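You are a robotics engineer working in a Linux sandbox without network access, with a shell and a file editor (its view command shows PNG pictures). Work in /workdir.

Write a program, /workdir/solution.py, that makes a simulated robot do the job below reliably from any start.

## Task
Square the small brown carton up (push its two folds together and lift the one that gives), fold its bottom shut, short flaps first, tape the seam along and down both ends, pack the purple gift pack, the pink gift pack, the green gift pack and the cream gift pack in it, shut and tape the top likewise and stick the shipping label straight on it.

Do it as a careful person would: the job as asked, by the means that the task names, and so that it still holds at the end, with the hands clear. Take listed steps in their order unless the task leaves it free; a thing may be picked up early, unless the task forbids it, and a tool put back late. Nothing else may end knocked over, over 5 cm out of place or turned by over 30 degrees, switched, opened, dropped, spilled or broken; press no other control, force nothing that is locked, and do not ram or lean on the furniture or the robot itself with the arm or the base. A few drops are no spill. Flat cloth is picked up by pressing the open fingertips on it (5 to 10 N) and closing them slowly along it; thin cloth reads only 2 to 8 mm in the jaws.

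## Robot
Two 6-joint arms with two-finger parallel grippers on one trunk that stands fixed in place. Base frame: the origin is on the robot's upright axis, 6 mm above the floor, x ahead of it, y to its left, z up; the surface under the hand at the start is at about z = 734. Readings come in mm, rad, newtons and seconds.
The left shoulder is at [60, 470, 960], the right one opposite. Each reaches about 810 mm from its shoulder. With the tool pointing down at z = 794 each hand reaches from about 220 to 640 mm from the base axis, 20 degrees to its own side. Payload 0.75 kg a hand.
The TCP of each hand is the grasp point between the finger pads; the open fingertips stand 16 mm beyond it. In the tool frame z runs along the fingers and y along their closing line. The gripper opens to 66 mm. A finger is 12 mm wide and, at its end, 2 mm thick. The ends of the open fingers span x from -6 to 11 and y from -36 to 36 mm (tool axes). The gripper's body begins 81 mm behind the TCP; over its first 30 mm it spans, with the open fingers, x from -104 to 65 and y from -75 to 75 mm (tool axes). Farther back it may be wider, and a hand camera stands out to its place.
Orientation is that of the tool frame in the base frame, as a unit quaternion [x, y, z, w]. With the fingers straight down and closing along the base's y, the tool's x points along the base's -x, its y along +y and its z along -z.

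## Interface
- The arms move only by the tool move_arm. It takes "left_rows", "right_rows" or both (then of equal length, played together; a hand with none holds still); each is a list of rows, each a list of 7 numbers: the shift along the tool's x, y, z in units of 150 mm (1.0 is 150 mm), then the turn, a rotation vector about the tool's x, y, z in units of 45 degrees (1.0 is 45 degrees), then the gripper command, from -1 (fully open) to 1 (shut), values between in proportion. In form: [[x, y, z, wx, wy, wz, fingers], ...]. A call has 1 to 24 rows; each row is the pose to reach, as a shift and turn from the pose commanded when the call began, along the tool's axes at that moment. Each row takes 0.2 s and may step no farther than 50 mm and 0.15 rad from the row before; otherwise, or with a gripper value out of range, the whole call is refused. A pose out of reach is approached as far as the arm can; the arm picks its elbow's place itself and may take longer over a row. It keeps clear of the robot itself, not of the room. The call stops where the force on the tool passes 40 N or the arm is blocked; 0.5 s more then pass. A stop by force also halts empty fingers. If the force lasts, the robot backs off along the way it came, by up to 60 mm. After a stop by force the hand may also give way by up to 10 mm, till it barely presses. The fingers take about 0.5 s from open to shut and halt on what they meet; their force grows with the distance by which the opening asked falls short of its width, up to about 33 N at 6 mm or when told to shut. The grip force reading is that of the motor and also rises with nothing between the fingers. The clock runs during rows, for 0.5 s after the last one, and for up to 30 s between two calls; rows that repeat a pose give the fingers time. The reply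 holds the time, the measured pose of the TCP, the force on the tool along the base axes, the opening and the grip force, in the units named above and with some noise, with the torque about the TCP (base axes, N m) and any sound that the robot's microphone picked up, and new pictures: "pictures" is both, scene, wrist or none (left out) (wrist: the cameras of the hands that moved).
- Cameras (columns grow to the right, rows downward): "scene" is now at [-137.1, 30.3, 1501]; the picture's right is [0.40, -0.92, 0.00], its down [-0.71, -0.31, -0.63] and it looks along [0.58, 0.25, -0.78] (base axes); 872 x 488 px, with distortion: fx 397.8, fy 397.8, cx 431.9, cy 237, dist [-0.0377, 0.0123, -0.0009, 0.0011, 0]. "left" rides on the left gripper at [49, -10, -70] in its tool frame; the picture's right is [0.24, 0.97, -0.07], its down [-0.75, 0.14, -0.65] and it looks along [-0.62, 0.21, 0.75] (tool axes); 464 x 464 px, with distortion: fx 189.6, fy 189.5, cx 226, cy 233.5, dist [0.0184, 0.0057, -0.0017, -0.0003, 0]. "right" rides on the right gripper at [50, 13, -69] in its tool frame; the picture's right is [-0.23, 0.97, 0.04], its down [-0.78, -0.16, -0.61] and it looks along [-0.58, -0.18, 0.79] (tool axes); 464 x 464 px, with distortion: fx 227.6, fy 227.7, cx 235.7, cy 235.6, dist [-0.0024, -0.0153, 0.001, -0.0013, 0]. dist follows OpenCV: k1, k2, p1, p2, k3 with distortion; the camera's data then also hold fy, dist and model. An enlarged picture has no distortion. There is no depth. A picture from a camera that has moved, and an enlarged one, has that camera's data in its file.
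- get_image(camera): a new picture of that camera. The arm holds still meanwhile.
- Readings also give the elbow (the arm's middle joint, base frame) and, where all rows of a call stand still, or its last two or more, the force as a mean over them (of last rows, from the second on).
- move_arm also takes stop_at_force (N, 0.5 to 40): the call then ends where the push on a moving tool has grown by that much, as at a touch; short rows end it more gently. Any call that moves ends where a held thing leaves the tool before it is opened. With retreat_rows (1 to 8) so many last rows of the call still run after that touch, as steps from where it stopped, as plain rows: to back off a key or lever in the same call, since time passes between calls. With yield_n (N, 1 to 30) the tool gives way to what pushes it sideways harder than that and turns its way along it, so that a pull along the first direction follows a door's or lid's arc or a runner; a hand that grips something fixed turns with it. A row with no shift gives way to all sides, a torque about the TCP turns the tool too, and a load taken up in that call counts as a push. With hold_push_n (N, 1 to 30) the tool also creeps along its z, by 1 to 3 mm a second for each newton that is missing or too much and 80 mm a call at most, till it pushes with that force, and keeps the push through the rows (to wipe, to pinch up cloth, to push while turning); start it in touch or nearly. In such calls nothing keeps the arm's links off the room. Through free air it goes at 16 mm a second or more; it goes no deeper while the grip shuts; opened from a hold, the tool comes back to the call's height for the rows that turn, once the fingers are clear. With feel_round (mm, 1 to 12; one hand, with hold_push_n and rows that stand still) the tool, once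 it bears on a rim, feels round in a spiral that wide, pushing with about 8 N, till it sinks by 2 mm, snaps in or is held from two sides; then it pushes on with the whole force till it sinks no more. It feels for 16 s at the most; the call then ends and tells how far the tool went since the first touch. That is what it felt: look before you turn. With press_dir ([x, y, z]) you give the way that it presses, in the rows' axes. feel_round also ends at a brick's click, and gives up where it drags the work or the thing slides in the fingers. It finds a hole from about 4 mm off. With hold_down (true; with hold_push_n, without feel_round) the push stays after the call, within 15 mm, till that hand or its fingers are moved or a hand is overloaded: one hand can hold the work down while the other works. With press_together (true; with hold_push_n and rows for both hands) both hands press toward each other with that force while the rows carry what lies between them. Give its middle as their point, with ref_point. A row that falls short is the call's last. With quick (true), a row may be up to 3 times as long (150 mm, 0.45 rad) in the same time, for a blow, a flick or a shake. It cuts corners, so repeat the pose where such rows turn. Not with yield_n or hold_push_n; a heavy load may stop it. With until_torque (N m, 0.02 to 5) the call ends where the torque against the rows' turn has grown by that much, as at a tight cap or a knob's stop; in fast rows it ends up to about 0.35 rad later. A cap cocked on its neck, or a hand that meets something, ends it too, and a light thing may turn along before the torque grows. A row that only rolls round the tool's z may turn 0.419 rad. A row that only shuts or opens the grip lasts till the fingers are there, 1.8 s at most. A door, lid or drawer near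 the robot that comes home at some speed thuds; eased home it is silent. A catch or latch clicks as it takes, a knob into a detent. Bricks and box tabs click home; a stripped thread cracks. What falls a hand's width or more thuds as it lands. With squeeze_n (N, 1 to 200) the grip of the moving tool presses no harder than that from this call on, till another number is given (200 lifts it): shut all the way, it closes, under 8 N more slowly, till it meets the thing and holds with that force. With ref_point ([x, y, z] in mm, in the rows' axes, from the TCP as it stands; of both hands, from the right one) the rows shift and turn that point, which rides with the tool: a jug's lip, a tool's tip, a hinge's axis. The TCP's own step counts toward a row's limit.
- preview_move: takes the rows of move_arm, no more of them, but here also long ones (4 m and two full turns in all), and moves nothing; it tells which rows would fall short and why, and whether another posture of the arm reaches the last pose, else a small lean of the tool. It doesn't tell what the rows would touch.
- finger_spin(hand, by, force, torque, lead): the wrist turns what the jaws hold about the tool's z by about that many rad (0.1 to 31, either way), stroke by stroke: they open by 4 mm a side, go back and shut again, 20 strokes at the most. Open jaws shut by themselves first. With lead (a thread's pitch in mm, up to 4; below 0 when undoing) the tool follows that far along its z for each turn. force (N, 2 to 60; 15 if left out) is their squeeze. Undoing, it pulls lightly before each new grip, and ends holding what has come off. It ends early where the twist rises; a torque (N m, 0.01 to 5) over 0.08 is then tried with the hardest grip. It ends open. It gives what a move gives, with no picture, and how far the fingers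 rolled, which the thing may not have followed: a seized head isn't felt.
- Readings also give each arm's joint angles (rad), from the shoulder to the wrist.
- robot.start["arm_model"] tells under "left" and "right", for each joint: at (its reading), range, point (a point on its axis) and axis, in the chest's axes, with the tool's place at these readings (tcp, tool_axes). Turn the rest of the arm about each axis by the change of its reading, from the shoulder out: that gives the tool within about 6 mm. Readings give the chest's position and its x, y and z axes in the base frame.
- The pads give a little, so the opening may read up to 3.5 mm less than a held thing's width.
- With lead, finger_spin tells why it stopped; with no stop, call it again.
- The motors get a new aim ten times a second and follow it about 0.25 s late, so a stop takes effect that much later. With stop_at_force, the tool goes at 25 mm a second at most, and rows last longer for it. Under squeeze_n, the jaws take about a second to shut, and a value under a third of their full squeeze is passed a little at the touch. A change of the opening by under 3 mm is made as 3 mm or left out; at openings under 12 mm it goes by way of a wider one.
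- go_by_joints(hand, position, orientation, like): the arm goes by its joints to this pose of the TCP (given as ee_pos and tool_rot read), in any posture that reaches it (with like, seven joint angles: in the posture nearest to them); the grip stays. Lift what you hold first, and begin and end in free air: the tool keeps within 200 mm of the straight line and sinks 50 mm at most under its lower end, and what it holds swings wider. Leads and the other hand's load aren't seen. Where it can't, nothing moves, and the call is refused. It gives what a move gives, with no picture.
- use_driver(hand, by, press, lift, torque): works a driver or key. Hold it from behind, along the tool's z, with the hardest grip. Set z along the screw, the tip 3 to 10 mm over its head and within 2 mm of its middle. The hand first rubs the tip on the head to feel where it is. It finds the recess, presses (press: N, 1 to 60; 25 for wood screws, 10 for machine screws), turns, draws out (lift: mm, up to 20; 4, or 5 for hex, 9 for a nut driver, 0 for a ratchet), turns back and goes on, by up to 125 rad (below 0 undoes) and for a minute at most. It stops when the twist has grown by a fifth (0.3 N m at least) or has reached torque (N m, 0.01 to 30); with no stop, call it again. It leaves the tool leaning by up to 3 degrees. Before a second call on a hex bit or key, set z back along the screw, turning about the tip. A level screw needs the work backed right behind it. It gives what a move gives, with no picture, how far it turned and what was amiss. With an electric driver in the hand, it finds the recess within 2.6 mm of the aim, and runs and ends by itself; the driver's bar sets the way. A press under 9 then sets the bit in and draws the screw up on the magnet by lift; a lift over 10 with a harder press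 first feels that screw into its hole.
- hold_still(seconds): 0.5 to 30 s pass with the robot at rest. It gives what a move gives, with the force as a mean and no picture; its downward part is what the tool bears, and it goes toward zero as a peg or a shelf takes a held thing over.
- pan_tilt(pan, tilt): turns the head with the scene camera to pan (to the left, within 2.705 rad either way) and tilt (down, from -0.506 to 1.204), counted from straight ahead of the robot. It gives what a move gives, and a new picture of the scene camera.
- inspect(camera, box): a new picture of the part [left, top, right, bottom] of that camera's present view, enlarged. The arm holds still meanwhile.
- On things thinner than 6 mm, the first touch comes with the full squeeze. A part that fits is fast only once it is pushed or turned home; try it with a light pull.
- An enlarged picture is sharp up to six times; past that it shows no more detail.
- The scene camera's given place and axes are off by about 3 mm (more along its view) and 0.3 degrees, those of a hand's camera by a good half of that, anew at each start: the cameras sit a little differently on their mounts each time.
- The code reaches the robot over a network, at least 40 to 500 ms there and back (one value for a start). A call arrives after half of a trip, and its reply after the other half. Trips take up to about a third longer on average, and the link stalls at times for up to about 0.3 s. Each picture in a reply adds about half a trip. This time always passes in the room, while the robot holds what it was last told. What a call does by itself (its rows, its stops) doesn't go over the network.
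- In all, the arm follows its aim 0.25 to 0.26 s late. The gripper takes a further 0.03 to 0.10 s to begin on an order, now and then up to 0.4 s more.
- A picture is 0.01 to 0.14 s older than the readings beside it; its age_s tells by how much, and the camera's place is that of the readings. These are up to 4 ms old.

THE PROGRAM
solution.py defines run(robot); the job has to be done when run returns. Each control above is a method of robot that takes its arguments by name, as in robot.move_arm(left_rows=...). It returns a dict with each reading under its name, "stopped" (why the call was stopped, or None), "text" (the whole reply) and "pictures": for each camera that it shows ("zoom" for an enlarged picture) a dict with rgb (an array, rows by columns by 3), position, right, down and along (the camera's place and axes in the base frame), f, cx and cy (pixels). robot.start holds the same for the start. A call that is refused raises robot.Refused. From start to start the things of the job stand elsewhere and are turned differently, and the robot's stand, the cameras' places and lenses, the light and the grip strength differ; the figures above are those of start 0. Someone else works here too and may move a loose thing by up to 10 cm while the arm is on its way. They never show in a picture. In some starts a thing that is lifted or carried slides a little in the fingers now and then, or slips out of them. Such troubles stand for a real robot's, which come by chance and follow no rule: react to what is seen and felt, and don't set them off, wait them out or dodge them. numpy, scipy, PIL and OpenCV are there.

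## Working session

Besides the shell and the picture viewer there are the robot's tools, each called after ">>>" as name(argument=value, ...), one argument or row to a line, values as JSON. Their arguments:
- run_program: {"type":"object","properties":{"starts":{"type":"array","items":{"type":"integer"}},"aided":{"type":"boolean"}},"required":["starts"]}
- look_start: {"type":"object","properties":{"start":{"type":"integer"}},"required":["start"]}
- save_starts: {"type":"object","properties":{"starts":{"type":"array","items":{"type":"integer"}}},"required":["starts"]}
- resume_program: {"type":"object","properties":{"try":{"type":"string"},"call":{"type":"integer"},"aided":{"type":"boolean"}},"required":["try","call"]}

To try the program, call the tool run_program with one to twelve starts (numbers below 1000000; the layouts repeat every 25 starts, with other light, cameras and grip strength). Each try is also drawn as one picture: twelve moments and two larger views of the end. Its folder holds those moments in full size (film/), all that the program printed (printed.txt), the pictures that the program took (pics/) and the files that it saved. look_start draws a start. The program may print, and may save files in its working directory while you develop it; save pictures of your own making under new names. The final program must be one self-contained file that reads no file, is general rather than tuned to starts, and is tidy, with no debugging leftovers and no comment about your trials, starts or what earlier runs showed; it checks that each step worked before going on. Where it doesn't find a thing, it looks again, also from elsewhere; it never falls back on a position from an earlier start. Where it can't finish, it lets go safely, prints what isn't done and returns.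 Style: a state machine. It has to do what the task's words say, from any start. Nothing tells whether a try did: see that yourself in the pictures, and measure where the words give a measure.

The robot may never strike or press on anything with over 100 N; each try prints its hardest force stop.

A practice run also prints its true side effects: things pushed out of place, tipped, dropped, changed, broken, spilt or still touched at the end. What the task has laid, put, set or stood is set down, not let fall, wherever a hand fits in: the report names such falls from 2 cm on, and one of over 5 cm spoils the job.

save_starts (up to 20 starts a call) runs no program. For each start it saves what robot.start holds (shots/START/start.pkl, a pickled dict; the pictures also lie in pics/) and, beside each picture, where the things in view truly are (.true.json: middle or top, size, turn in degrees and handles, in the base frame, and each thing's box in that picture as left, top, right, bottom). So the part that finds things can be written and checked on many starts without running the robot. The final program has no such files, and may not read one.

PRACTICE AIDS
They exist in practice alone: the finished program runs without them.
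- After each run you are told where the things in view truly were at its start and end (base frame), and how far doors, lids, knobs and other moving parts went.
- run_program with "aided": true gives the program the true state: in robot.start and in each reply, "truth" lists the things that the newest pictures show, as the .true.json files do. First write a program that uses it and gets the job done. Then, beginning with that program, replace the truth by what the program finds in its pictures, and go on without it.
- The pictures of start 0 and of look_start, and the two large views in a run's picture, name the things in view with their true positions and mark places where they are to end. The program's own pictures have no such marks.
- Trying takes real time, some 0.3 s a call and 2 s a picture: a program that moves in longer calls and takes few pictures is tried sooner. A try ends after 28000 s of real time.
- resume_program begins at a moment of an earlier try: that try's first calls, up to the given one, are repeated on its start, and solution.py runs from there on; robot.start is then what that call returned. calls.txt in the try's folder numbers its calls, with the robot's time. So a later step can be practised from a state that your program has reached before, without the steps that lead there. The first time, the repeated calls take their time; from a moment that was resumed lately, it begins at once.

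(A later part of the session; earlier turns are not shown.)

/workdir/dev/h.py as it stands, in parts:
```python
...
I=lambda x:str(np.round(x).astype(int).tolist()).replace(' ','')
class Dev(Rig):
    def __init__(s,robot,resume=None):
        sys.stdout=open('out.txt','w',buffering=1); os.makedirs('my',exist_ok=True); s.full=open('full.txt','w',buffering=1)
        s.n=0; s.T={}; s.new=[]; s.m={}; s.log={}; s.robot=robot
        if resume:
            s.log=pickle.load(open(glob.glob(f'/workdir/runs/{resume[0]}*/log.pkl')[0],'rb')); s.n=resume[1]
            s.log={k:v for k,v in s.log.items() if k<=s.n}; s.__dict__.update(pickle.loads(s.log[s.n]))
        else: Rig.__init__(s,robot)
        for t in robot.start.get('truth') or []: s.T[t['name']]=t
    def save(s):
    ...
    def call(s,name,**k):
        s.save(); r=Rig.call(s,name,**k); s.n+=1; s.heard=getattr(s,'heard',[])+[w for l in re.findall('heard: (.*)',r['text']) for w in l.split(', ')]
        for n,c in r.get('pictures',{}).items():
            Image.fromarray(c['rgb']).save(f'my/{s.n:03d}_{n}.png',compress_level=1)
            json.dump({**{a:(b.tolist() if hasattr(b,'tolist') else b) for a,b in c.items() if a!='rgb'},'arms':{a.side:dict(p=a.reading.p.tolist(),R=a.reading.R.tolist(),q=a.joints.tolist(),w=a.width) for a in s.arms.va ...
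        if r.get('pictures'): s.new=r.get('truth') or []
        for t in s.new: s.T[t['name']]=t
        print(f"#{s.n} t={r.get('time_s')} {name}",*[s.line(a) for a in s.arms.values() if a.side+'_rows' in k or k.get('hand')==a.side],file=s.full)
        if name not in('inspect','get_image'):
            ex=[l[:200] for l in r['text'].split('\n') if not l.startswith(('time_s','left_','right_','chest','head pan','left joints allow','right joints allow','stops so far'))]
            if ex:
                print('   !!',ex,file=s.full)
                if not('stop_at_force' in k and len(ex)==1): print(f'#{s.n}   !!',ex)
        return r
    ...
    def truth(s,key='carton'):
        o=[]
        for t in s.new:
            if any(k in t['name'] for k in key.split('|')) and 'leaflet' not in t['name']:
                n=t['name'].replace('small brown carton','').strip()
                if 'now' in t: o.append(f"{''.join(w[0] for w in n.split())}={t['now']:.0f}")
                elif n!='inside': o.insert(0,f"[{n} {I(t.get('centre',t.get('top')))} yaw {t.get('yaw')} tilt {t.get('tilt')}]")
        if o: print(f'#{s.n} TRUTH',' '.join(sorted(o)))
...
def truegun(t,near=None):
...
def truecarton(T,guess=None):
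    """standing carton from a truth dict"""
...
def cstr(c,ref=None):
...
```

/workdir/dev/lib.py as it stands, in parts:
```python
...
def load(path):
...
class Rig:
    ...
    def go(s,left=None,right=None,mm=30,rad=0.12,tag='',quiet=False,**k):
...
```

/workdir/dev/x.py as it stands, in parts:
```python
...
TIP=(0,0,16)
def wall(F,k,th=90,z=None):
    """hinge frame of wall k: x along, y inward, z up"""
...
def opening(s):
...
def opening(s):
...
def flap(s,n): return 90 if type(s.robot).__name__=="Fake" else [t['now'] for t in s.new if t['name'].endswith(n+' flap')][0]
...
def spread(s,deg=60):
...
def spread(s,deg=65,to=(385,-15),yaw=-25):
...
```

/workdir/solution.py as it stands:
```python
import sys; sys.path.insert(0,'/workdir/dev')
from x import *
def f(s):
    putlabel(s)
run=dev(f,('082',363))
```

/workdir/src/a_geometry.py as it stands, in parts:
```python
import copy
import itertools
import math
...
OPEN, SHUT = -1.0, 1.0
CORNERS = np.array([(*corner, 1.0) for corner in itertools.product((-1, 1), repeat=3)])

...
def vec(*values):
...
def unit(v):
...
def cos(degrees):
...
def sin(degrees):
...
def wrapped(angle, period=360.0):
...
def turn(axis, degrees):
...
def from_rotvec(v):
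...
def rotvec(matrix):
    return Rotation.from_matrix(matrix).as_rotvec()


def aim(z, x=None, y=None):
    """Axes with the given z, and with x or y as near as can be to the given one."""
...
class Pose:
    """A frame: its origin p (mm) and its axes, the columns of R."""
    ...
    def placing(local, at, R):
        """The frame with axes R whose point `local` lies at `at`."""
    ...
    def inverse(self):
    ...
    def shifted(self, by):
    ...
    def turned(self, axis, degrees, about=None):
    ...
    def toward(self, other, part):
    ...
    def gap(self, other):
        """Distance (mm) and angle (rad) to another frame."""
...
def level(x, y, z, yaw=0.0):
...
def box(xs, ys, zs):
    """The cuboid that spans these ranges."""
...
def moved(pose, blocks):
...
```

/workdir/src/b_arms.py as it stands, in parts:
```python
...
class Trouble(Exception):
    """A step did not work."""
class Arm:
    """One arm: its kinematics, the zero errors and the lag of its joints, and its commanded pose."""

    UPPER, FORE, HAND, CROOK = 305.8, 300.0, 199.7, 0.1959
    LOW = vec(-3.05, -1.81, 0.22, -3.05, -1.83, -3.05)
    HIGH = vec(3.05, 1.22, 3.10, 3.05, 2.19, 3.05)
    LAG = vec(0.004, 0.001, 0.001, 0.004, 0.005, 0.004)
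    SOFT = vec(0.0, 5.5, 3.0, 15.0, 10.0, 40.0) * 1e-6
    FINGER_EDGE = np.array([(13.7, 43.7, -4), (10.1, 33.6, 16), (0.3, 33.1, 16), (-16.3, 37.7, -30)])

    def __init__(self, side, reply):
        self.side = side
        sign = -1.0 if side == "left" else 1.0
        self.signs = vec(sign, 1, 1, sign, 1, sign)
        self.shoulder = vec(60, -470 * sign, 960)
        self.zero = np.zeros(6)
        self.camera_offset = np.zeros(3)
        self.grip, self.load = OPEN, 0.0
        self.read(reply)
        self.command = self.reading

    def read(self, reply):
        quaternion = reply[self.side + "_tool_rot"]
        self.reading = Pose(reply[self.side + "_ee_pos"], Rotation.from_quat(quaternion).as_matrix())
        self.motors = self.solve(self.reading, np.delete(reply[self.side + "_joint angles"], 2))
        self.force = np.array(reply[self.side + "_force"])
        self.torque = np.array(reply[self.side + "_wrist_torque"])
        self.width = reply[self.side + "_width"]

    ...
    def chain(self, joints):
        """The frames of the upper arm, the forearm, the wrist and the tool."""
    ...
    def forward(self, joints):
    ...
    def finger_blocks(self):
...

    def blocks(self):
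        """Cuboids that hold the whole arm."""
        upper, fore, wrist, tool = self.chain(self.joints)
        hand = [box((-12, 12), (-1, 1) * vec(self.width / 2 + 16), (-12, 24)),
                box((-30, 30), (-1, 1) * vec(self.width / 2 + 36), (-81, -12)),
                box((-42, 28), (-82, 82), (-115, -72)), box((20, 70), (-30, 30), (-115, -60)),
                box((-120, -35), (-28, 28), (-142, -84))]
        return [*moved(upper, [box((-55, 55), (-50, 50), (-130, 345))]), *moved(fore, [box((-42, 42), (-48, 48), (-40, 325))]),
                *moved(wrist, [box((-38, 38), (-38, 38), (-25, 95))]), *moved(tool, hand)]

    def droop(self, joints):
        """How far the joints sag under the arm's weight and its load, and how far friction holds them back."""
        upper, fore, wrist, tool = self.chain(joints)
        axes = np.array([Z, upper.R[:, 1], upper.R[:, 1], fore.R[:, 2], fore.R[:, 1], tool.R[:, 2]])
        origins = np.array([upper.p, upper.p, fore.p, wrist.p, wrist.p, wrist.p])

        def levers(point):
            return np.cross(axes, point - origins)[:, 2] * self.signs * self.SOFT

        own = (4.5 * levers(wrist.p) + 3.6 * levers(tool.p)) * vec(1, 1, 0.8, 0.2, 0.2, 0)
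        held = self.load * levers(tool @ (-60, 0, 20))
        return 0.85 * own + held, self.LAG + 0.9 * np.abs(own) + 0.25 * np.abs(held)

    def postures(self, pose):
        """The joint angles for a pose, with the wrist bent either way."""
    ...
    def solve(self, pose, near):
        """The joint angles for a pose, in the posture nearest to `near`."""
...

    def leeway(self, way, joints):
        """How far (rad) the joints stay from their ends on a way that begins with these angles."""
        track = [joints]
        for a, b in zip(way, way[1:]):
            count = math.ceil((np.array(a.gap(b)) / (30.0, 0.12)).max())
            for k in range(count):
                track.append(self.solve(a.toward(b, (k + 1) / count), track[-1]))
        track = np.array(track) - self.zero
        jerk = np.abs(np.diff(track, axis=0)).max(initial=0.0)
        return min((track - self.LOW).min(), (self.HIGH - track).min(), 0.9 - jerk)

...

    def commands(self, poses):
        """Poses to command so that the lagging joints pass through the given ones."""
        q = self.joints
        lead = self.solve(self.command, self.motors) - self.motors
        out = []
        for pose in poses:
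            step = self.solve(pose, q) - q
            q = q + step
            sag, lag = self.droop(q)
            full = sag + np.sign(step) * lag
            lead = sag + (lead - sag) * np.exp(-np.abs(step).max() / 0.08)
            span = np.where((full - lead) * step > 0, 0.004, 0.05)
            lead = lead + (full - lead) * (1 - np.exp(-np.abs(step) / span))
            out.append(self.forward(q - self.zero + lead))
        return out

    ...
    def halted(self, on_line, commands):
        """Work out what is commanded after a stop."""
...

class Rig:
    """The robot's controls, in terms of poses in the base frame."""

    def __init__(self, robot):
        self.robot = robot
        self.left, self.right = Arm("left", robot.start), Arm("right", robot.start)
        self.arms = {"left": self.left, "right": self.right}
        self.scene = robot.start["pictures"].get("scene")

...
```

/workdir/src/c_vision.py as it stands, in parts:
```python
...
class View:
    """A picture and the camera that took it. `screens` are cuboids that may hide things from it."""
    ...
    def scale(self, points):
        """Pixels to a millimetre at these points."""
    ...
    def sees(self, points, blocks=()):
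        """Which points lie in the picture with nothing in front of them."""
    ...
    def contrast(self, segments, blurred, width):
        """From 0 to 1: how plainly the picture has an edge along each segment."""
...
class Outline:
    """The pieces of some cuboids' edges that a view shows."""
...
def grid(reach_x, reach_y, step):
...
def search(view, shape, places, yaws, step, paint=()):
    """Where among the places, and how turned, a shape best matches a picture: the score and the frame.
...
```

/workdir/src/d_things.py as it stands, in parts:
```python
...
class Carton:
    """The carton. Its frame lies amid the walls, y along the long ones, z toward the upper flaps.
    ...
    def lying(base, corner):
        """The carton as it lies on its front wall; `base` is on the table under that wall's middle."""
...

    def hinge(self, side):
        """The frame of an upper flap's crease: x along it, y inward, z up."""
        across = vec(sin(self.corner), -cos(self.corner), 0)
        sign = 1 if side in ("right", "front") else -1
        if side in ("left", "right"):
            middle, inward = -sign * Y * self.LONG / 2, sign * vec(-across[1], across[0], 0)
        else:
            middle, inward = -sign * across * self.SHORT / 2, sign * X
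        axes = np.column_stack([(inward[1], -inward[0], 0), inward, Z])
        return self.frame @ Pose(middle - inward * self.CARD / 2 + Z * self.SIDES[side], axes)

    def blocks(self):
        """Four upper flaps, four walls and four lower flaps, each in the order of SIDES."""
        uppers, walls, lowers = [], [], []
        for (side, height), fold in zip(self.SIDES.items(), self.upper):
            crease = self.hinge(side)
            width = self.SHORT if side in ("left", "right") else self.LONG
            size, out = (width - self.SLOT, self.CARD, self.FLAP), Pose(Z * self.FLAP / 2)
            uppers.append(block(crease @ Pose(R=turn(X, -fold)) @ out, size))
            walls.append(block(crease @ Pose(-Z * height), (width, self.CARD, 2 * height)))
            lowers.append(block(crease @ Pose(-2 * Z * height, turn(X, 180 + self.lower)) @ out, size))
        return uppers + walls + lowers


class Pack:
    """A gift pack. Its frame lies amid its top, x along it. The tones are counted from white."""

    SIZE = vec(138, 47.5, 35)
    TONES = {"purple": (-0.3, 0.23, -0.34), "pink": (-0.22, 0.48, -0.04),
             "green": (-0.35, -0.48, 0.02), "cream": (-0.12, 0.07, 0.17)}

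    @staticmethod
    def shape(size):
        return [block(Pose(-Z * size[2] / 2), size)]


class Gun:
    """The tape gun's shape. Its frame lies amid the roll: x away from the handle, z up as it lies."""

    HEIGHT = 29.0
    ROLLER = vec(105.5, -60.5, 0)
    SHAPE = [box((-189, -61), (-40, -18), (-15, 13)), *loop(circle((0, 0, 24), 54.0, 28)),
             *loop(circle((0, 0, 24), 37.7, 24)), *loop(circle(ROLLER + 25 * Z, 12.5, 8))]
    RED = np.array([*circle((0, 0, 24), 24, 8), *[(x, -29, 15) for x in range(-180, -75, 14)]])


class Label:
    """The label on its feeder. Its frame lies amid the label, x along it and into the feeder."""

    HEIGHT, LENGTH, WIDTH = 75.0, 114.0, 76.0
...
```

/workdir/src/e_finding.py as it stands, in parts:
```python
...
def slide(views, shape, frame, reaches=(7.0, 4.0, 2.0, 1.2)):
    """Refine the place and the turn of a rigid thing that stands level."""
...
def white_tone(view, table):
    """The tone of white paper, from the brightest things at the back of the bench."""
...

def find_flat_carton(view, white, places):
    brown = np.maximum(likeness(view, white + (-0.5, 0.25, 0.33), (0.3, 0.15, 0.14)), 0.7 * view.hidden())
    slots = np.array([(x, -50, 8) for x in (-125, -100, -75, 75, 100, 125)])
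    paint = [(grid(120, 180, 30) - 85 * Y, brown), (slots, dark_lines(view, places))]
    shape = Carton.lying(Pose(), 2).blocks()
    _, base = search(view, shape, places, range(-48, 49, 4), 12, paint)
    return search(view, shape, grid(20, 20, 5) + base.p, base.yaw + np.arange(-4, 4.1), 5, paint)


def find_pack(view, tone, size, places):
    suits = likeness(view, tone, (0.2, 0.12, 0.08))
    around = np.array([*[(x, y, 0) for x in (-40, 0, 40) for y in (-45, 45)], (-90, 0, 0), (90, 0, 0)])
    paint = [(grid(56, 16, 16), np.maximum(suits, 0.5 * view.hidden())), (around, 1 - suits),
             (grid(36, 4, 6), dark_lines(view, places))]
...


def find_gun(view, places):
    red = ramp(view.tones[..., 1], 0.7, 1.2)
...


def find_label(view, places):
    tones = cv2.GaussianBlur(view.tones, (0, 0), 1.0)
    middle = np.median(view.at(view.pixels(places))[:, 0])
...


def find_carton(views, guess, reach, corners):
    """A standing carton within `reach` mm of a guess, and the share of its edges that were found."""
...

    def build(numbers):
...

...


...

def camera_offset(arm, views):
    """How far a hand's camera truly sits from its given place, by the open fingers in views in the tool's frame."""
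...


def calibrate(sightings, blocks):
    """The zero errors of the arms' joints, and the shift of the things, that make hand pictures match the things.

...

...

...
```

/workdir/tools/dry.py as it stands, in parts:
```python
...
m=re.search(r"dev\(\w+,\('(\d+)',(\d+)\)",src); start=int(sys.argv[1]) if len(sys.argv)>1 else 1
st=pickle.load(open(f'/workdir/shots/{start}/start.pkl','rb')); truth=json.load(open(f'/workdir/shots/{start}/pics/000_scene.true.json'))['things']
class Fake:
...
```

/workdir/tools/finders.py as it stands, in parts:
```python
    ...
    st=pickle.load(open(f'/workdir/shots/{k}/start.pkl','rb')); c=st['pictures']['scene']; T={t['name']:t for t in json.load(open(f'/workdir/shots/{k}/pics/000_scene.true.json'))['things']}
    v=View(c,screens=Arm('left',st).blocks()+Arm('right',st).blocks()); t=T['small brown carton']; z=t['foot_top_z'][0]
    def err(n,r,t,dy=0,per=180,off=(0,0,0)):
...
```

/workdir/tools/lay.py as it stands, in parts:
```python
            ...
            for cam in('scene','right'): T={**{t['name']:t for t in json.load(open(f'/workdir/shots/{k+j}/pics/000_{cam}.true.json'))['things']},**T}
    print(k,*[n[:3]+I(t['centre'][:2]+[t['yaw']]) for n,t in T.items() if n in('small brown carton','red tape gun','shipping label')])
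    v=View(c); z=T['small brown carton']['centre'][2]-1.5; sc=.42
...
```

```bash
cd /workdir; python3 - <<'E'
p='/workdir/src/a_geometry.py'; s=open(p).read()
s=s.rstrip('\n')+'''


def lattice(blocks, spacing=25.0):
    """Points all through some cuboids."""
    points = []
    for solid in blocks:
        cuts = [np.linspace(-1, 1, math.ceil(2 * half / spacing) + 1) for half in np.linalg.norm(solid[:, :3], axis=0)]
        points.append(np.array(list(itertools.product(*cuts, [1.0]))) @ solid.T)
    return np.concatenate(points)


def distances(points, blocks):
    """For each cuboid, the distance of the nearest point; below zero if one is inside."""
    blocks = np.asarray(blocks)
    halves = np.linalg.norm(blocks[:, None, :, :3], axis=2)
    beyond = np.abs((points - blocks[:, None, :, 3]) @ blocks[:, :, :3]) / halves - halves
    return (np.linalg.norm(np.maximum(beyond, 0), axis=2) + np.minimum(beyond.max(2), 0)).min(1)


def between(ways, mm, rad):
    """Fill in lists of poses, in step with each other, so that no step is longer than given."""
    tracks = {key: [] for key in ways}
    for legs in zip(*(zip(way, way[1:]) for way in ways.values())):
        count = max(1, math.ceil((np.array([a.gap(b) for a, b in legs]) / (mm, rad)).max()))
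        for track, (a, b) in zip(tracks.values(), legs):
            track += [a.toward(b, (k + 1) / count) for k in range(count)]
    return tracks

'''
s=s.replace("    return Rotation.from_matrix(matrix).as_rotvec()","    return Rotation.from_matrix(matrix).as_rotvec()")
open(p,'w').write(s)

p='/workdir/src/b_arms.py'; s=open(p).read()
s=s.replace('''    FINGER_EDGE''','''    PARKED = vec(0, -0.45, 1.95, 0, 1.64, 0)
    BODY = [box((-35, 20), (-75, 75), (-105, -81)), box((20, 64), (-24, 24), (-105, -67)),
            box((-110, -35), (-22, 22), (-134, -92)), box((-30, 30), (-30, 30), (-228, -105))]
    BODY_POINTS = lattice(BODY)
    FINGER_EDGE''')
a=s.index('    def blocks(self):'); b=s.index('    def droop')
s=s[:a]+'''    def blocks(self):
        """Cuboids that hold the whole arm."""
        upper, fore, _, tool = self.chain(self.joints)
        half = self.width / 2
        hand = [box((-10, 18), (-half - 14, half + 14), (-8, 22)), box((-30, 30), (-half - 36, half + 36), (-81, -8))]
        hand += [solid * np.r_[1 + 6 / np.linalg.norm(solid[:, :3], axis=0), 1] for solid in self.BODY]
        return [*moved(upper, box((-55, 55), (-50, 50), (-130, 345))),
                *moved(fore, box((-42, 42), (-48, 48), (-40, 325))), *moved(tool, hand)]

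    def points(self, width):
        """Points of the hand and of what it holds, in the tool's frame."""
        rims = ((0, 2, 16), (10, 2, 16), (-8, 12, -5), (14, 12, -5), (-17, 22, -30), (20, 22, -30), (0, 36, -60))
        fingers = [(x, side * (width / 2 + y), z) for x, y, z in rims for side in (1, -1)]
        return np.concatenate([self.BODY_POINTS, fingers, *([lattice(self.held)] if self.held else [])])

'''+s[b:]
s=s.replace("self.grip, self.load = OPEN, 0.0","self.grip, self.load, self.held = OPEN, 0.0, []")
a=s.index('    def leeway'); b=s.index('    def commands')
s=s[:a]+'''    def leeway(self, way, joints):
        """How far (rad) the joints stay from their ends, and the wrist from straight, on a way that begins so."""
        track = [joints]
        for pose in between({self: way}, 40.0, 0.15)[self]:
            track.append(self.solve(pose, track[-1]))
        track = np.array(track) - self.zero
        jerk = np.abs(np.diff(track, axis=0)).max(initial=0.0)
        return min((track - self.LOW).min(), (self.HIGH - track).min(), np.abs(track[:, 4]).min() - 0.15, 1.0 - jerk)

'''+s[b:]
a=s.index('class Rig:')
s=s[:a]+'''def opening(width):
    """The gripper command for this many millimetres."""
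    return 1 - width / 33


class Rig:
    """The robot's controls, in terms of poses in the base frame. `obstacles()` gives cuboids to keep clear of."""

    def __init__(self, robot, obstacles):
        self.robot, self.obstacles = robot, obstacles
        self.arms = self.left, self.right = Arm("left", robot.start), Arm("right", robot.start)
        self.heard = ""

    def call(self, name, **arguments):
        try:
            reply = getattr(self.robot, name)(**arguments)
        except self.robot.Refused as refusal:
            raise Trouble(f"the robot refused: {refusal}") from refusal
        if "left_ee_pos" in reply:
            for arm in self.arms:
                arm.read(reply)
        self.heard += "".join(re.findall("heard:.*", reply["text"]))
        return reply

    def move(self, ways, mm=35.0, rad=0.12, grip=None, **options):
        """Move arms through their lists of poses, in step. True if a stop that was asked for ended it."""
        ways = {arm: [arm.pose, *(way if isinstance(way, list) else [way])] for arm, way in ways.items()}
        for arm in ways:
            arm.grip = arm.grip if grip is None else grip
        return self.play({arm: arm.commands(track) for arm, track in between(ways, mm, rad).items()}, **options)

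    def play(self, commands, ease=None, **options):
        """Send commanded poses as rows, split so that no row and no call is too long. `ease` is the grip at the end."""
        tracks = between({arm: [arm.command, *poses] for arm, poses in commands.items()}, 45.0, 0.14)
        while any(tracks.values()):
            grips = {arm: np.linspace(arm.grip, arm.grip if ease is None else ease, len(track) + 1)[1:25]
                     for arm, track in tracks.items()}
            rows = {arm.side + "_rows": arm.rows(track[:24], grips[arm]) for arm, track in tracks.items()}
            reply = self.call("move_arm", **rows, **options)
            why = reply["stopped"] or ""
            done = int(next(iter(re.findall(r"in row (\\d+)", why)), 24))
            for arm in self.arms:
                sent = [arm.command, *tracks.get(arm, [])[:done]]
                arm.command, arm.grip = sent[-1], grips.get(arm, [arm.grip])[:done][-1]
                if why:
                    arm.halted("row's line" in why, sent)
            if "row's line" in why:
                return True
            if why and not ("left the tool" in why and not any(arm.held for arm in tracks)):
                raise Trouble(why.split(";")[0])
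            if any(float(mm) > 15 or float(rad) > 0.15 for mm, rad in re.findall(r"short by (\\S+) mm and (\\S+) rad", reply["text"])):
                raise Trouble("a pose was out of reach")
            tracks = {arm: track[done - bool(why):] for arm, track in tracks.items()}
        return False

    def settle(self, goals, within=1.5):
        """Correct what is left between the arms and their goals."""
        for _ in range(2):
            off = {arm: goal for arm, goal in goals.items() if arm.pose.gap(goal)[0] > within}
            if off:
                self.move(off)

    def fingers(self, arms, grip, **options):
        for arm in arms:
            arm.grip = grip
        self.play({arm: [arm.command] * 3 for arm in arms}, **options)

    def touch(self, arm, by):
        """Go slowly until the tool meets something firm. True if it did."""
        return self.move({arm: arm.pose.shifted(by)}, mm=3.0, stop_at_force=10.0)

    def press(self, arm, newtons):
        """Lean down on what the hand touches."""
        for _ in range(5):
            missing = newtons - arm.force[2]
            if missing > 2:
                self.play({arm: [arm.command.shifted(-Z * min(8, missing / 2) * k / 3) for k in (1, 2, 3)]})

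    def clearance(self, arm, poses, obstacles, width):
        """For each of the poses, how far the hand stays from each obstacle."""
        points = arm.points(width)
        return np.array([distances(pose @ points, obstacles) for pose in poses])

    def travel(self, arm, joints):
        """Go by the joints, on the shortest of a few routes that keeps clear of everything."""
        start = arm.joints
        obstacles = [*self.obstacles(), *(self.right if arm is self.left else self.left).blocks()]

        def poses(stops):
            legs = [np.linspace(a, b, math.ceil(np.abs(b - a).max() / 0.09) + 1)[1:] for a, b in zip(stops, stops[1:])]
            return [arm.forward(q) for leg in legs for q in leg]

        def drawn_back(q, part):
            return np.r_[q[:3] + part * (arm.PARKED[:3] - q[:3]), q[3:]]

        wanted = np.minimum(self.clearance(arm, [arm.pose, arm.forward(joints)], obstacles, arm.width).min(0) - 2, 30)
        detours = [[]] + [[drawn_back(start, a), drawn_back(joints, b)]
                          for a, b in sorted(itertools.product((0, 0.3, 0.6, 1), repeat=2), key=sum)[1:]]
        routes = []
        for detour in detours:
            route = poses([start, *detour, joints]) or [arm.pose]
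            routes.append(((self.clearance(arm, route, obstacles, arm.width) - wanted).min(), route))
            if routes[-1][0] >= 0:
                break
        self.play({arm: arm.commands(max(routes, key=lambda r: r[0])[1])})
        if np.abs(arm.joints - joints).max() > 0.5:
            self.swing(arm, joints)

    def swing(self, arm, joints):
        """Let the robot take the arm into this posture."""
        pose = arm.forward(joints - arm.zero)
        reply = self.call("go_by_joints", hand=arm.side, position=pose.p.tolist(),
                          orientation=Rotation.from_matrix(pose.R).as_quat().tolist(),
                          like=np.insert(joints - arm.zero, 2, 0.0).tolist())
        arm.command = arm.reading if reply["stopped"] else pose

    def begin(self, arm, *ways):
        """Travel to the beginning of the way that suits the arm best, the earlier the better, and give that way."""
        options = [(way, q, arm.leeway(way, q), 0.003 * rank + 0.01 * np.abs(q - arm.joints).sum())
                   for rank, way in enumerate(ways) for q in arm.postures(way[0])]
        options = [option for option in options if option[2] > 0]
        if not options:
            raise Trouble(f"the {arm.side} hand does not reach there")
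        way, joints, _, _ = max(options, key=lambda option: min(option[2], 0.25) - option[3])
        self.travel(arm, joints)
        return way

    def park(self, *arms):
        for arm in arms:
            if np.abs(arm.joints - arm.PARKED).max() > 0.1:
                self.travel(arm, arm.PARKED)

'''
open(p,'w').write(s)

p='/workdir/src/e_finding.py'; s=open(p).read()
a=s.index('def find_carton'); b=s.index('def camera_offset')
s=s[:a]+'''def find_lying_carton(views, base, reach):
    """The base and the corner angle of a half open carton near `base`, and the share of its edges found."""
    corners = range(2, 63, 6)
    for step in (10, 4):
        yaws = base.yaw + np.arange(-3, 4) * step / 2.5
        found = [(*search(views[0], Carton.lying(Pose(), corner).blocks(), grid(reach, reach, step) + base.p, yaws, step), corner)
                 for corner in corners]
        _, base, corner = max(found, key=lambda f: f[0])
        reach, corners = 12, np.arange(max(2, corner - 4), corner + 5, 2)
    numbers, share = fit(views, lambda n: Carton.lying(level(*n[:4]), n[4]).blocks(),
                         (*base.p, base.yaw, corner), (10, 10, 0.2, 5, 5))
    return level(*numbers[:4]), numbers[4], share


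def find_carton(views, guess, reach, loose):
    """A standing carton within `reach` mm of a guess, and the share of its edges found.

    The flaps numbered in `loose` are looked for anew; the others are about as in the guess."""
    view, frame = views[0], guess.frame
    corners = [guess.corner] if abs(guess.corner - 90) < 5 else np.arange(max(8, guess.corner - 30), guess.corner + 31, 5)
    for step in (8, 4) if reach > 30 else (4,):
        turns = round(reach / step / 1.5)
        found = [(*search(view, replace(guess, frame=Pose(), corner=corner).blocks(), grid(reach, reach, step) + frame.p,
                          frame.yaw + np.arange(-turns, turns + 1) * step / 2.5, step), corner) for corner in corners]
        _, frame, corner = max(found, key=lambda f: f[0])
        reach, corners = 12, [c for c in corners if abs(c - corner) < 9]
    carton = replace(guess, frame=frame, corner=corner)
    for index in loose:
        carton = find_flap(view, carton, index)

    def build(numbers):
        return Carton(level(*numbers[:4]), numbers[4], tuple(numbers[5:]), guess.lower)

    numbers, share = fit(views, lambda n: build(n).blocks(), (*frame.p, frame.yaw, corner, *carton.upper),
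                         (10, 10, 0.2, 5, 3, 2, 2, 2, 2))
    return build(numbers), share


def find_flap(view, carton, index):
    """The carton with one upper flap folded as far as the picture shows."""
    blurred = cv2.GaussianBlur(view.tones, (0, 0), 1.5 * view.scale(carton.frame.p))
    found = []
    for change in range(-45, 46, 3):
        trial = carton.folded({index: carton.upper[index] + change})
        blocks = trial.blocks()[:8]
        edges = Outline(view, [blocks[index]]).of([blocks[index]])
        edges = edges[view.sees(edges.mean(1), blocks)]
        found.append(((view.contrast(edges, blurred, 3.0) - 0.4).sum() / (len(edges) + 8) - 0.001 * abs(change), trial))
    return max(found, key=lambda f: f[0])[1]


def find_held(views, shape, frame, pivot, spread):
    """A thing in a hand, which may have slid and turned about `pivot`: its frame and the share of its edges found."""
    def placed(numbers):
        return frame @ Pose.placing(pivot, pivot + numbers[:3], from_rotvec(np.radians(numbers[3:])))

    trials = [vec(x, 0, 0, 0, pitch, 0) for x in np.linspace(-2, 2, 5) * spread[0] for pitch in np.arange(-30, 31, 2.0)]
    scores = np.zeros(len(trials))
    for view in views:
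        outline = Outline(view, moved(frame, shape))
        edges = np.array([outline.of(moved(placed(trial), shape)) for trial in trials])
        scores += view.contrast(edges, cv2.GaussianBlur(view.tones, (0, 0), 3.0), 3.0).sum(1)
    numbers, share = fit(views, lambda n: moved(placed(n), shape), trials[scores.argmax()], spread, (7, 5, 3, 2, 1.5))
    return placed(numbers), share


'''+s[b:]
s=s.rstrip('\\n').rstrip('\n')+'''


class Eyes:
    """The cameras' pictures as views in the frame that the arms work in."""

    AHEAD, ASIDE = (0.0, 0.87), ((0.35, 0.8), (-0.35, 0.8))

    def __init__(self, rig):
        self.rig = rig
        self.shift = np.zeros(3)
        self.wide = None

    def view(self, picture):
        return View(picture, Pose(self.shift), [solid for arm in self.rig.arms for solid in arm.blocks()])

    def scene(self, head=None):
        reply = self.rig.call("pan_tilt", pan=head[0], tilt=head[1]) if head else self.rig.call("get_image", camera="scene")
        self.wide = self.view(reply["pictures"]["scene"])
        return self.wide

    def close(self, blocks, margin=40.0):
        """An enlarged view of some cuboids."""
        corners = np.concatenate([CORNERS @ solid.T for solid in blocks])
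        pixels, margin = self.wide.pixels(corners), margin * self.wide.scale(corners.mean(0))
        low = np.clip(pixels.min(0) - margin, 0, self.wide.size - 40)
        high = np.clip(pixels.max(0) + margin, low + 30, self.wide.size - 1)
        return self.view(self.rig.call("inspect", camera="scene", box=[int(v) for v in (*low, *high)])["pictures"]["zoom"])

    def wrist(self, arm):
        picture = self.rig.call("get_image", camera=arm.side)["pictures"][arm.side]
        return View(picture, arm.pose @ Pose(arm.camera_offset) @ arm.reading.inverse(), arm.finger_blocks())

    def seek(self, name, finder):
        """What the finder finds in the scene; where it finds nothing, the head turns to look again."""
        found = finder(self.scene())
        for head in self.ASIDE:
            if found is None:
                found = finder(self.scene(head))
                self.scene(self.AHEAD)
        if found is None:
            raise Trouble(f"the {name} is not to be seen")
        return found

'''
open(p,'w').write(s)

p='/workdir/src/d_things.py'; s=open(p).read()
s=s.replace('''    def hinge(self, side):''','''    def folded(self, folds):
        return replace(self, upper=tuple(folds.get(index, fold) for index, fold in enumerate(self.upper)))

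    def hinge(self, side):''')
s=s.replace('''        return uppers + walls + lowers
''','''        return uppers + walls + lowers

    def on_flap(self, side, fold, out, along, tip, axes):
        """The hand with its point `tip` on a flap's outside, `out` mm from the crease; `axes` are in the crease's frame."""
        spot = (along, self.CARD / 2 + out * sin(fold) - self.CARD * cos(fold), out * cos(fold) + self.CARD * sin(fold))
        return self.hinge(side) @ Pose.placing(tip, spot, axes)

    def pinch(self, side, along, out, facing, lean=0.0, fold=0.0):
        """The hand with a flap between its fingers."""
        axes = aim(X * sin(lean) - Z * cos(lean), x=X * facing)
        return self.hinge(side) @ Pose(R=turn(X, -fold)) @ Pose.placing((0, 0, 16), (along, 0, out), axes)

    def pad(self, side, fold, out, along, facing, tilt, lean, width=4.0):
        """The hand with the pad of its outer finger on a flap."""
        axes = turn(X, -tilt) @ aim(X * sin(lean) - Z * cos(lean), x=X * facing)
        return self.on_flap(side, fold, out, along, (0, facing * width / 2, 16), axes)

    def fork(self, side, fold, out, along, facing, slope=None, swing=0.0):
        """The open hand with one finger on a flap; with no slope given, the other backs the wall under it."""
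        if slope is None:
            slope = min(75.0, math.degrees(math.acos((out * sin(fold) - self.CARD * cos(fold) + 7.5) / 67)))
        axes = aim(vec(0, sin(slope), -cos(slope)), x=X * facing) @ turn(Y, swing)
        return self.on_flap(side, fold, out, along, (2, -34 * facing, 16), axes)

    def poke(self, fold, out, along, slope):
        """The shut hand, slanting in from behind, with its tip on the back flap."""
        return self.on_flap("back", fold, out, along, (-4, 0, 16), aim(vec(0, sin(slope), -cos(slope)), x=Z))
''')
s=s.replace('''    RED = ''','''    BULK = [box((-190, -60), (-41, -17), (-16, 16)), box((-54, 54), (-54, 54), (-29, 29)), box((54, 118), (-73, -10), (-29, 26))]
    GRIP = Pose.placing((2, 0, 16), (-75, -29, -12), aim(X * sin(2) - Z * cos(2), y=-Y))
    RED = ''')
open(p,'w').write(s)
E
python3 tools/cartons.py 2>&1 | tail -1
```

```text
ValueError: max() iterable argument is empty
```

```bash
cd /workdir; cat > src/f_bench.py <<'E'

class Bench:
    """What is known of the bench and the things on it. The see_ methods bring it up to date."""

    PLATFORM = box((-400, 178), (-800, 800), (780, 833))
    SIDE_WALL = box((-400, 1000), (600, 700), (600, 1700))

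    def __init__(self, eyes):
        self.eyes = eyes
        self.table = 738.0
        self.white = self.base = self.carton = self.gun = self.label = None
        self.packs, self.pack_size = {}, Pack.SIZE

    def pack_blocks(self):
        return [solid for frame in self.packs.values() for solid in moved(frame, Pack.shape(self.pack_size))]

    def obstacles(self):
        blocks = [self.PLATFORM, self.SIDE_WALL, box((100, 1000), (-900, 900), (600, self.table)), *self.pack_blocks()]
        if self.carton:
            blocks += self.carton.blocks()
        if self.gun:
            blocks += moved(self.gun, Gun.BULK)
        if self.label:
            back_row = box((self.label.p[0] + 130, 1200), (-900, 900), (600, self.table + 330))
            blocks += [*moved(self.label, Label.FEEDER), back_row]
        return blocks

    def see_flat_carton(self, measure_table=False):
        def finder(view):
            _, base = find_flat_carton(view, self.white, grid(180, 240, 10) + (420, 90, self.table))
            numbers, share = fit([self.eyes.close(Carton.lying(base, 2).blocks(), 25)], lambda n: Carton.lying(level(*n), 2).blocks(),
                                 (*base.p, base.yaw), (15, 15, 10 if measure_table else 0.1, 5), (10, 7, 4, 2, 1.2))
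            return level(*numbers) if share > 0.35 else None

        self.base = self.eyes.seek("flat carton", finder)
        self.carton, self.table = Carton.lying(self.base, 2), self.base.p[2]

    def see_lying_carton(self):
        for reach in (50, 130):
            view = self.eyes.close(Carton.lying(self.base, 25).blocks(), reach)
            base, corner, share = find_lying_carton([view], self.base, reach)
            if share > 0.4:
                self.base, self.carton = base, Carton.lying(base, corner)
                return
        self.see_flat_carton()

    def see_carton(self, guess=None, loose=()):
        guess = guess or self.carton
        for reach in (24, 120):
            carton, share = find_carton([self.eyes.close(guess.blocks(), reach)], guess, reach, loose)
            if share > 0.42:
                self.carton = carton
                return carton
        raise Trouble("the carton does not look as it should")

    def pack_in(self, view, colour):
        """The frame and the size of a pack that lies on the bench, or None."""
        places = grid(290, 420, 6) + (490, 230, self.table + self.pack_size[2])
        score, top = find_pack(view, self.white + Pack.TONES[colour], self.pack_size, places)

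        def frame(numbers):
            return level(*numbers[:2], self.table + numbers[5], numbers[2])

        close = self.eyes.close(moved(top, Pack.shape(self.pack_size)))
        numbers, share = fit([close], lambda n: moved(frame(n), Pack.shape(n[3:])),
                             (*top.p[:2], top.yaw, *self.pack_size), (15, 15, 10, 5, 2, 2), (10, 7, 4, 2, 1.2))
        return (frame(numbers), numbers[3:]) if score > 0.1 and share > 0.4 else None

    def see_pack(self, colour):
        self.packs[colour], size = self.eyes.seek(f"{colour} gift pack", lambda view: self.pack_in(view, colour))
        return size

    def see_gun(self):
        def finder(view):
            score, gun = find_gun(view, grid(250, 300, 6) + (480, -330, self.table + Gun.HEIGHT))
            gun, share = slide([self.eyes.close(moved(gun, Gun.BULK))], Gun.SHAPE, gun, (12, 7, 4, 2, 1.2))
            return gun if score > 0.15 and share > 0.45 else None

        self.gun = self.eyes.seek("tape gun", finder)

    def see_label(self):
        def finder(view):
            score, label = find_label(view, grid(200, 300, 7) + (630, -200, self.table + Label.HEIGHT))
            label, share = slide([self.eyes.close(moved(label, Label.EDGE))], Label.EDGE, label)
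            return label if score > 0.3 and share > 0.5 else None

        self.label = self.eyes.seek("shipping label", finder)

    def still_there(self, arm, shape, frame):
        """Where the hand's own camera sees a thing that should lie at `frame`."""
        found, share = slide([self.eyes.wrist(arm)], shape, frame, (10, 7, 4, 2, 1.5))
        if share < 0.35:
            raise Trouble("a thing is no longer where it was")
        return found

E
cat > src/g_job.py <<'E'

# ---------------------------------------------------------------- the job

class Job:
    """The state machine. A state does one step, checks it and gives the next state."""

    SQUARING, BOTTOM_UP, UPRIGHT = (380, 10, 0), (395, -25, 65), (370, 15, 65)
    GUN_RAISED = np.radians([10, -10, 130, 0, -30, -10])
    SLOTS = {"purple": (52, 0, 13), "pink": (-8, 0, 8), "green": (61, 1, 15), "cream": (1, 1, 8)}
    TRIES = 4

    def __init__(self, robot):
        self.rig = Rig(robot, self.obstacles)
        self.eyes = Eyes(self.rig)
        self.bench = Bench(self.eyes)
        self.left, self.right = self.rig.arms
        self.gun_home = self.gun_grip = self.label_grip = None
        self.strips = 0
        self.to_do = ["square the carton up", "shut and tape its bottom", *(f"pack the {c} gift pack" for c in self.SLOTS),
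                      "shut and tape its top", "stick the label on"]
        self.state = self.again = self.survey
        self.failures = collections.Counter()

    def run(self):
        while self.state:
            self.step()
        if self.to_do:
            print("Not done: " + "; ".join(self.to_do) + ".")

    def step(self):
        """Run one state. After trouble, let go and take the job up at `self.again`."""
        state = self.again = self.state
        try:
            self.state = state()
        except Trouble as trouble:
            print(f"{state.__name__}: {trouble}")
            self.failures[state.__name__, len(self.to_do)] += 1
            self.state = self.again if max(self.failures.values()) < self.TRIES else None
            self.let_go()

    def let_go(self):
        for arm in (self.right, self.left):
            try:
                if arm.load:
                    self.lay_gun_down()
                arm.held = []
                self.rig.fingers([arm], max(OPEN, opening(arm.width + 25)), squeeze_n=200)
                if arm.pose.p[2] < self.bench.table + 300:
                    self.rig.move({arm: arm.pose.shifted(25 * Z - 50 * arm.pose.R[:, 2])}, mm=10)
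                self.rig.park(arm)
            except Trouble as trouble:
                print(f"letting go: {trouble}")

    def obstacles(self):
        return self.bench.obstacles()

    def station(self, place):
        """The carton as it is, moved to a place of work."""
        carton = self.bench.carton
        return replace(carton, frame=level(*place[:2], carton.frame.p[2], place[2]))

    def both(self, pose, *steps):
        """Ways for both hands, from a function of the hand's side (1 is left) and a step's numbers."""
        return {arm: [pose(side, *step) for step in steps] for arm, side in ((self.left, 1), (self.right, -1))}

    def check_pinch(self, *arms):
        if not all(1 < arm.width < 5 for arm in arms):
            raise Trouble("a flap is not between the fingers")

    # ------------------------------------------------------------ getting ready

    def survey(self):
        bench = self.bench
        for arm in self.rig.arms:
            self.rig.move({arm: arm.pose.shifted(Z * max(0.0, 950 - arm.pose.p[2]))}, grip=OPEN)
            self.rig.park(arm)
        bench.white = white_tone(self.eyes.scene(Eyes.AHEAD), bench.table)
        bench.see_flat_carton(measure_table=True)
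        bench.pack_size = np.median([bench.see_pack(colour) for colour in self.SLOTS], axis=0)
        bench.see_gun()
        bench.see_label()
        return self.calibrate_arms

    def calibrate_arms(self):
        """Each hand looks at the things from four sides, which tells where it truly is."""
        rig, bench = self.rig, self.bench
        self.again = self.survey
        shots = []
        for arm, side in ((self.left, 1), (self.right, -1)):
            own = []
            for bearing, slant, roll in ((60, 35, 180), (100, 35, 90), (75, 45, 0), (35, 35, -80)):
                ahead = turn(Z, -side * bearing)[:, 0]
                axes = aim(ahead * sin(slant) - Z * cos(slant), x=ahead) @ turn(Z, side * roll)
                camera = bench.carton.frame.p - 370 * axes[:, 2]
                rig.begin(arm, *([Pose.placing((50, 0, -70), camera + back * unit(arm.shoulder - camera), axes @ turn(Y, 25))]
                                 for back in (0, 50, 100, -50)))
                own.append((arm.motors, rig.call("get_image", camera=arm.side)["pictures"][arm.side], arm.finger_blocks()))
            rig.park(arm)
            arm.camera_offset = camera_offset(arm, [View(picture, arm.forward(q).inverse()) for q, picture, _ in own])
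            shots += [(arm, q, View(picture, Pose(arm.forward(q).R @ arm.camera_offset), fingers)) for q, picture, fingers in own]
        things = [*bench.carton.blocks(), *bench.pack_blocks(), *moved(bench.gun, Gun.SHAPE),
                  *moved(bench.label, [*Label.EDGE, Label.FEEDER])]
        zeros, shift, share = calibrate(shots, things)
        before = bench.base
        bench.see_flat_carton()
        if share < 0.4 or bench.base.gap(before)[0] > 3:
            raise Trouble("the hands' pictures do not agree with the scene")
        for arm, zero in zeros.items():
            arm.zero = zero
        bench.base, self.eyes.shift = bench.base.shifted(shift), shift
        bench.table += shift[2]
        return self.open_carton

    # ------------------------------------------------------------ squaring the carton up

    def open_carton(self):
        """Push the two folds together and lift the right one."""
        rig, bench, left, right = self.rig, self.bench, self.left, self.right
        self.again = self.check_opened
        bench.see_flat_carton()
        along = bench.base.R[:, 1]
        others = [*bench.pack_blocks(), *moved(bench.gun, Gun.BULK)]
        offset = max((-20, 0, 20), key=lambda x: min(25, distances(bench.base @ [(x, 128, 20), (x, -298, 20)], others).min()))
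        left_fold, right_fold = bench.base @ (offset, 120, 0), bench.base @ (offset, -290, 0)

        def tip(side, at, lean=16.5):
            return Pose.placing((2, -2 * side, 16), at, aim(-Z * cos(lean) - side * along * sin(lean), y=along))

        def beside(side, height):
            return tip(side, (left_fold if side > 0 else right_fold) + 8 * side * along + Z * height)

        def push():
            return (left.force - right.force) @ along / 2

        for arm, way in self.both(beside, (90,), (0,)).items():
            rig.begin(arm, way)
        rig.move(self.both(beside, (50,)), grip=SHUT)
        seen, share = slide([self.eyes.close(bench.carton.blocks())], Carton.lying(Pose(), 2).blocks(), bench.base)
        if share < 0.35 or seen.gap(bench.base)[0] > 4:
            raise Trouble("the carton has been moved")
        rig.move(self.both(beside, (14,)), mm=12)
        for arm in (left, right):
            if not rig.touch(arm, -35 * Z) or abs((arm.pose @ TIP)[2] - bench.table) > 9:
                raise Trouble("a fingertip did not come down on the bench")
        floor = (right.pose @ TIP)[2] - bench.table
        rig.play({left: [left.command.shifted(-4 * Z)]})
        rig.move({right: [beside(-1, floor + 2.5), beside(-1, floor + 2.5).shifted(16 * along)]}, mm=5)
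        for _ in range(14):
            if push() < 10:
                rig.play({right: [right.command.shifted(3 * along)]})
        gap = (left.pose.p - right.pose.p) @ along
        rig.play({right: [right.command.shifted((Z + 0.3 * along) * lift) for lift in (8, 16, 22, 26)]})
        eased = left.command
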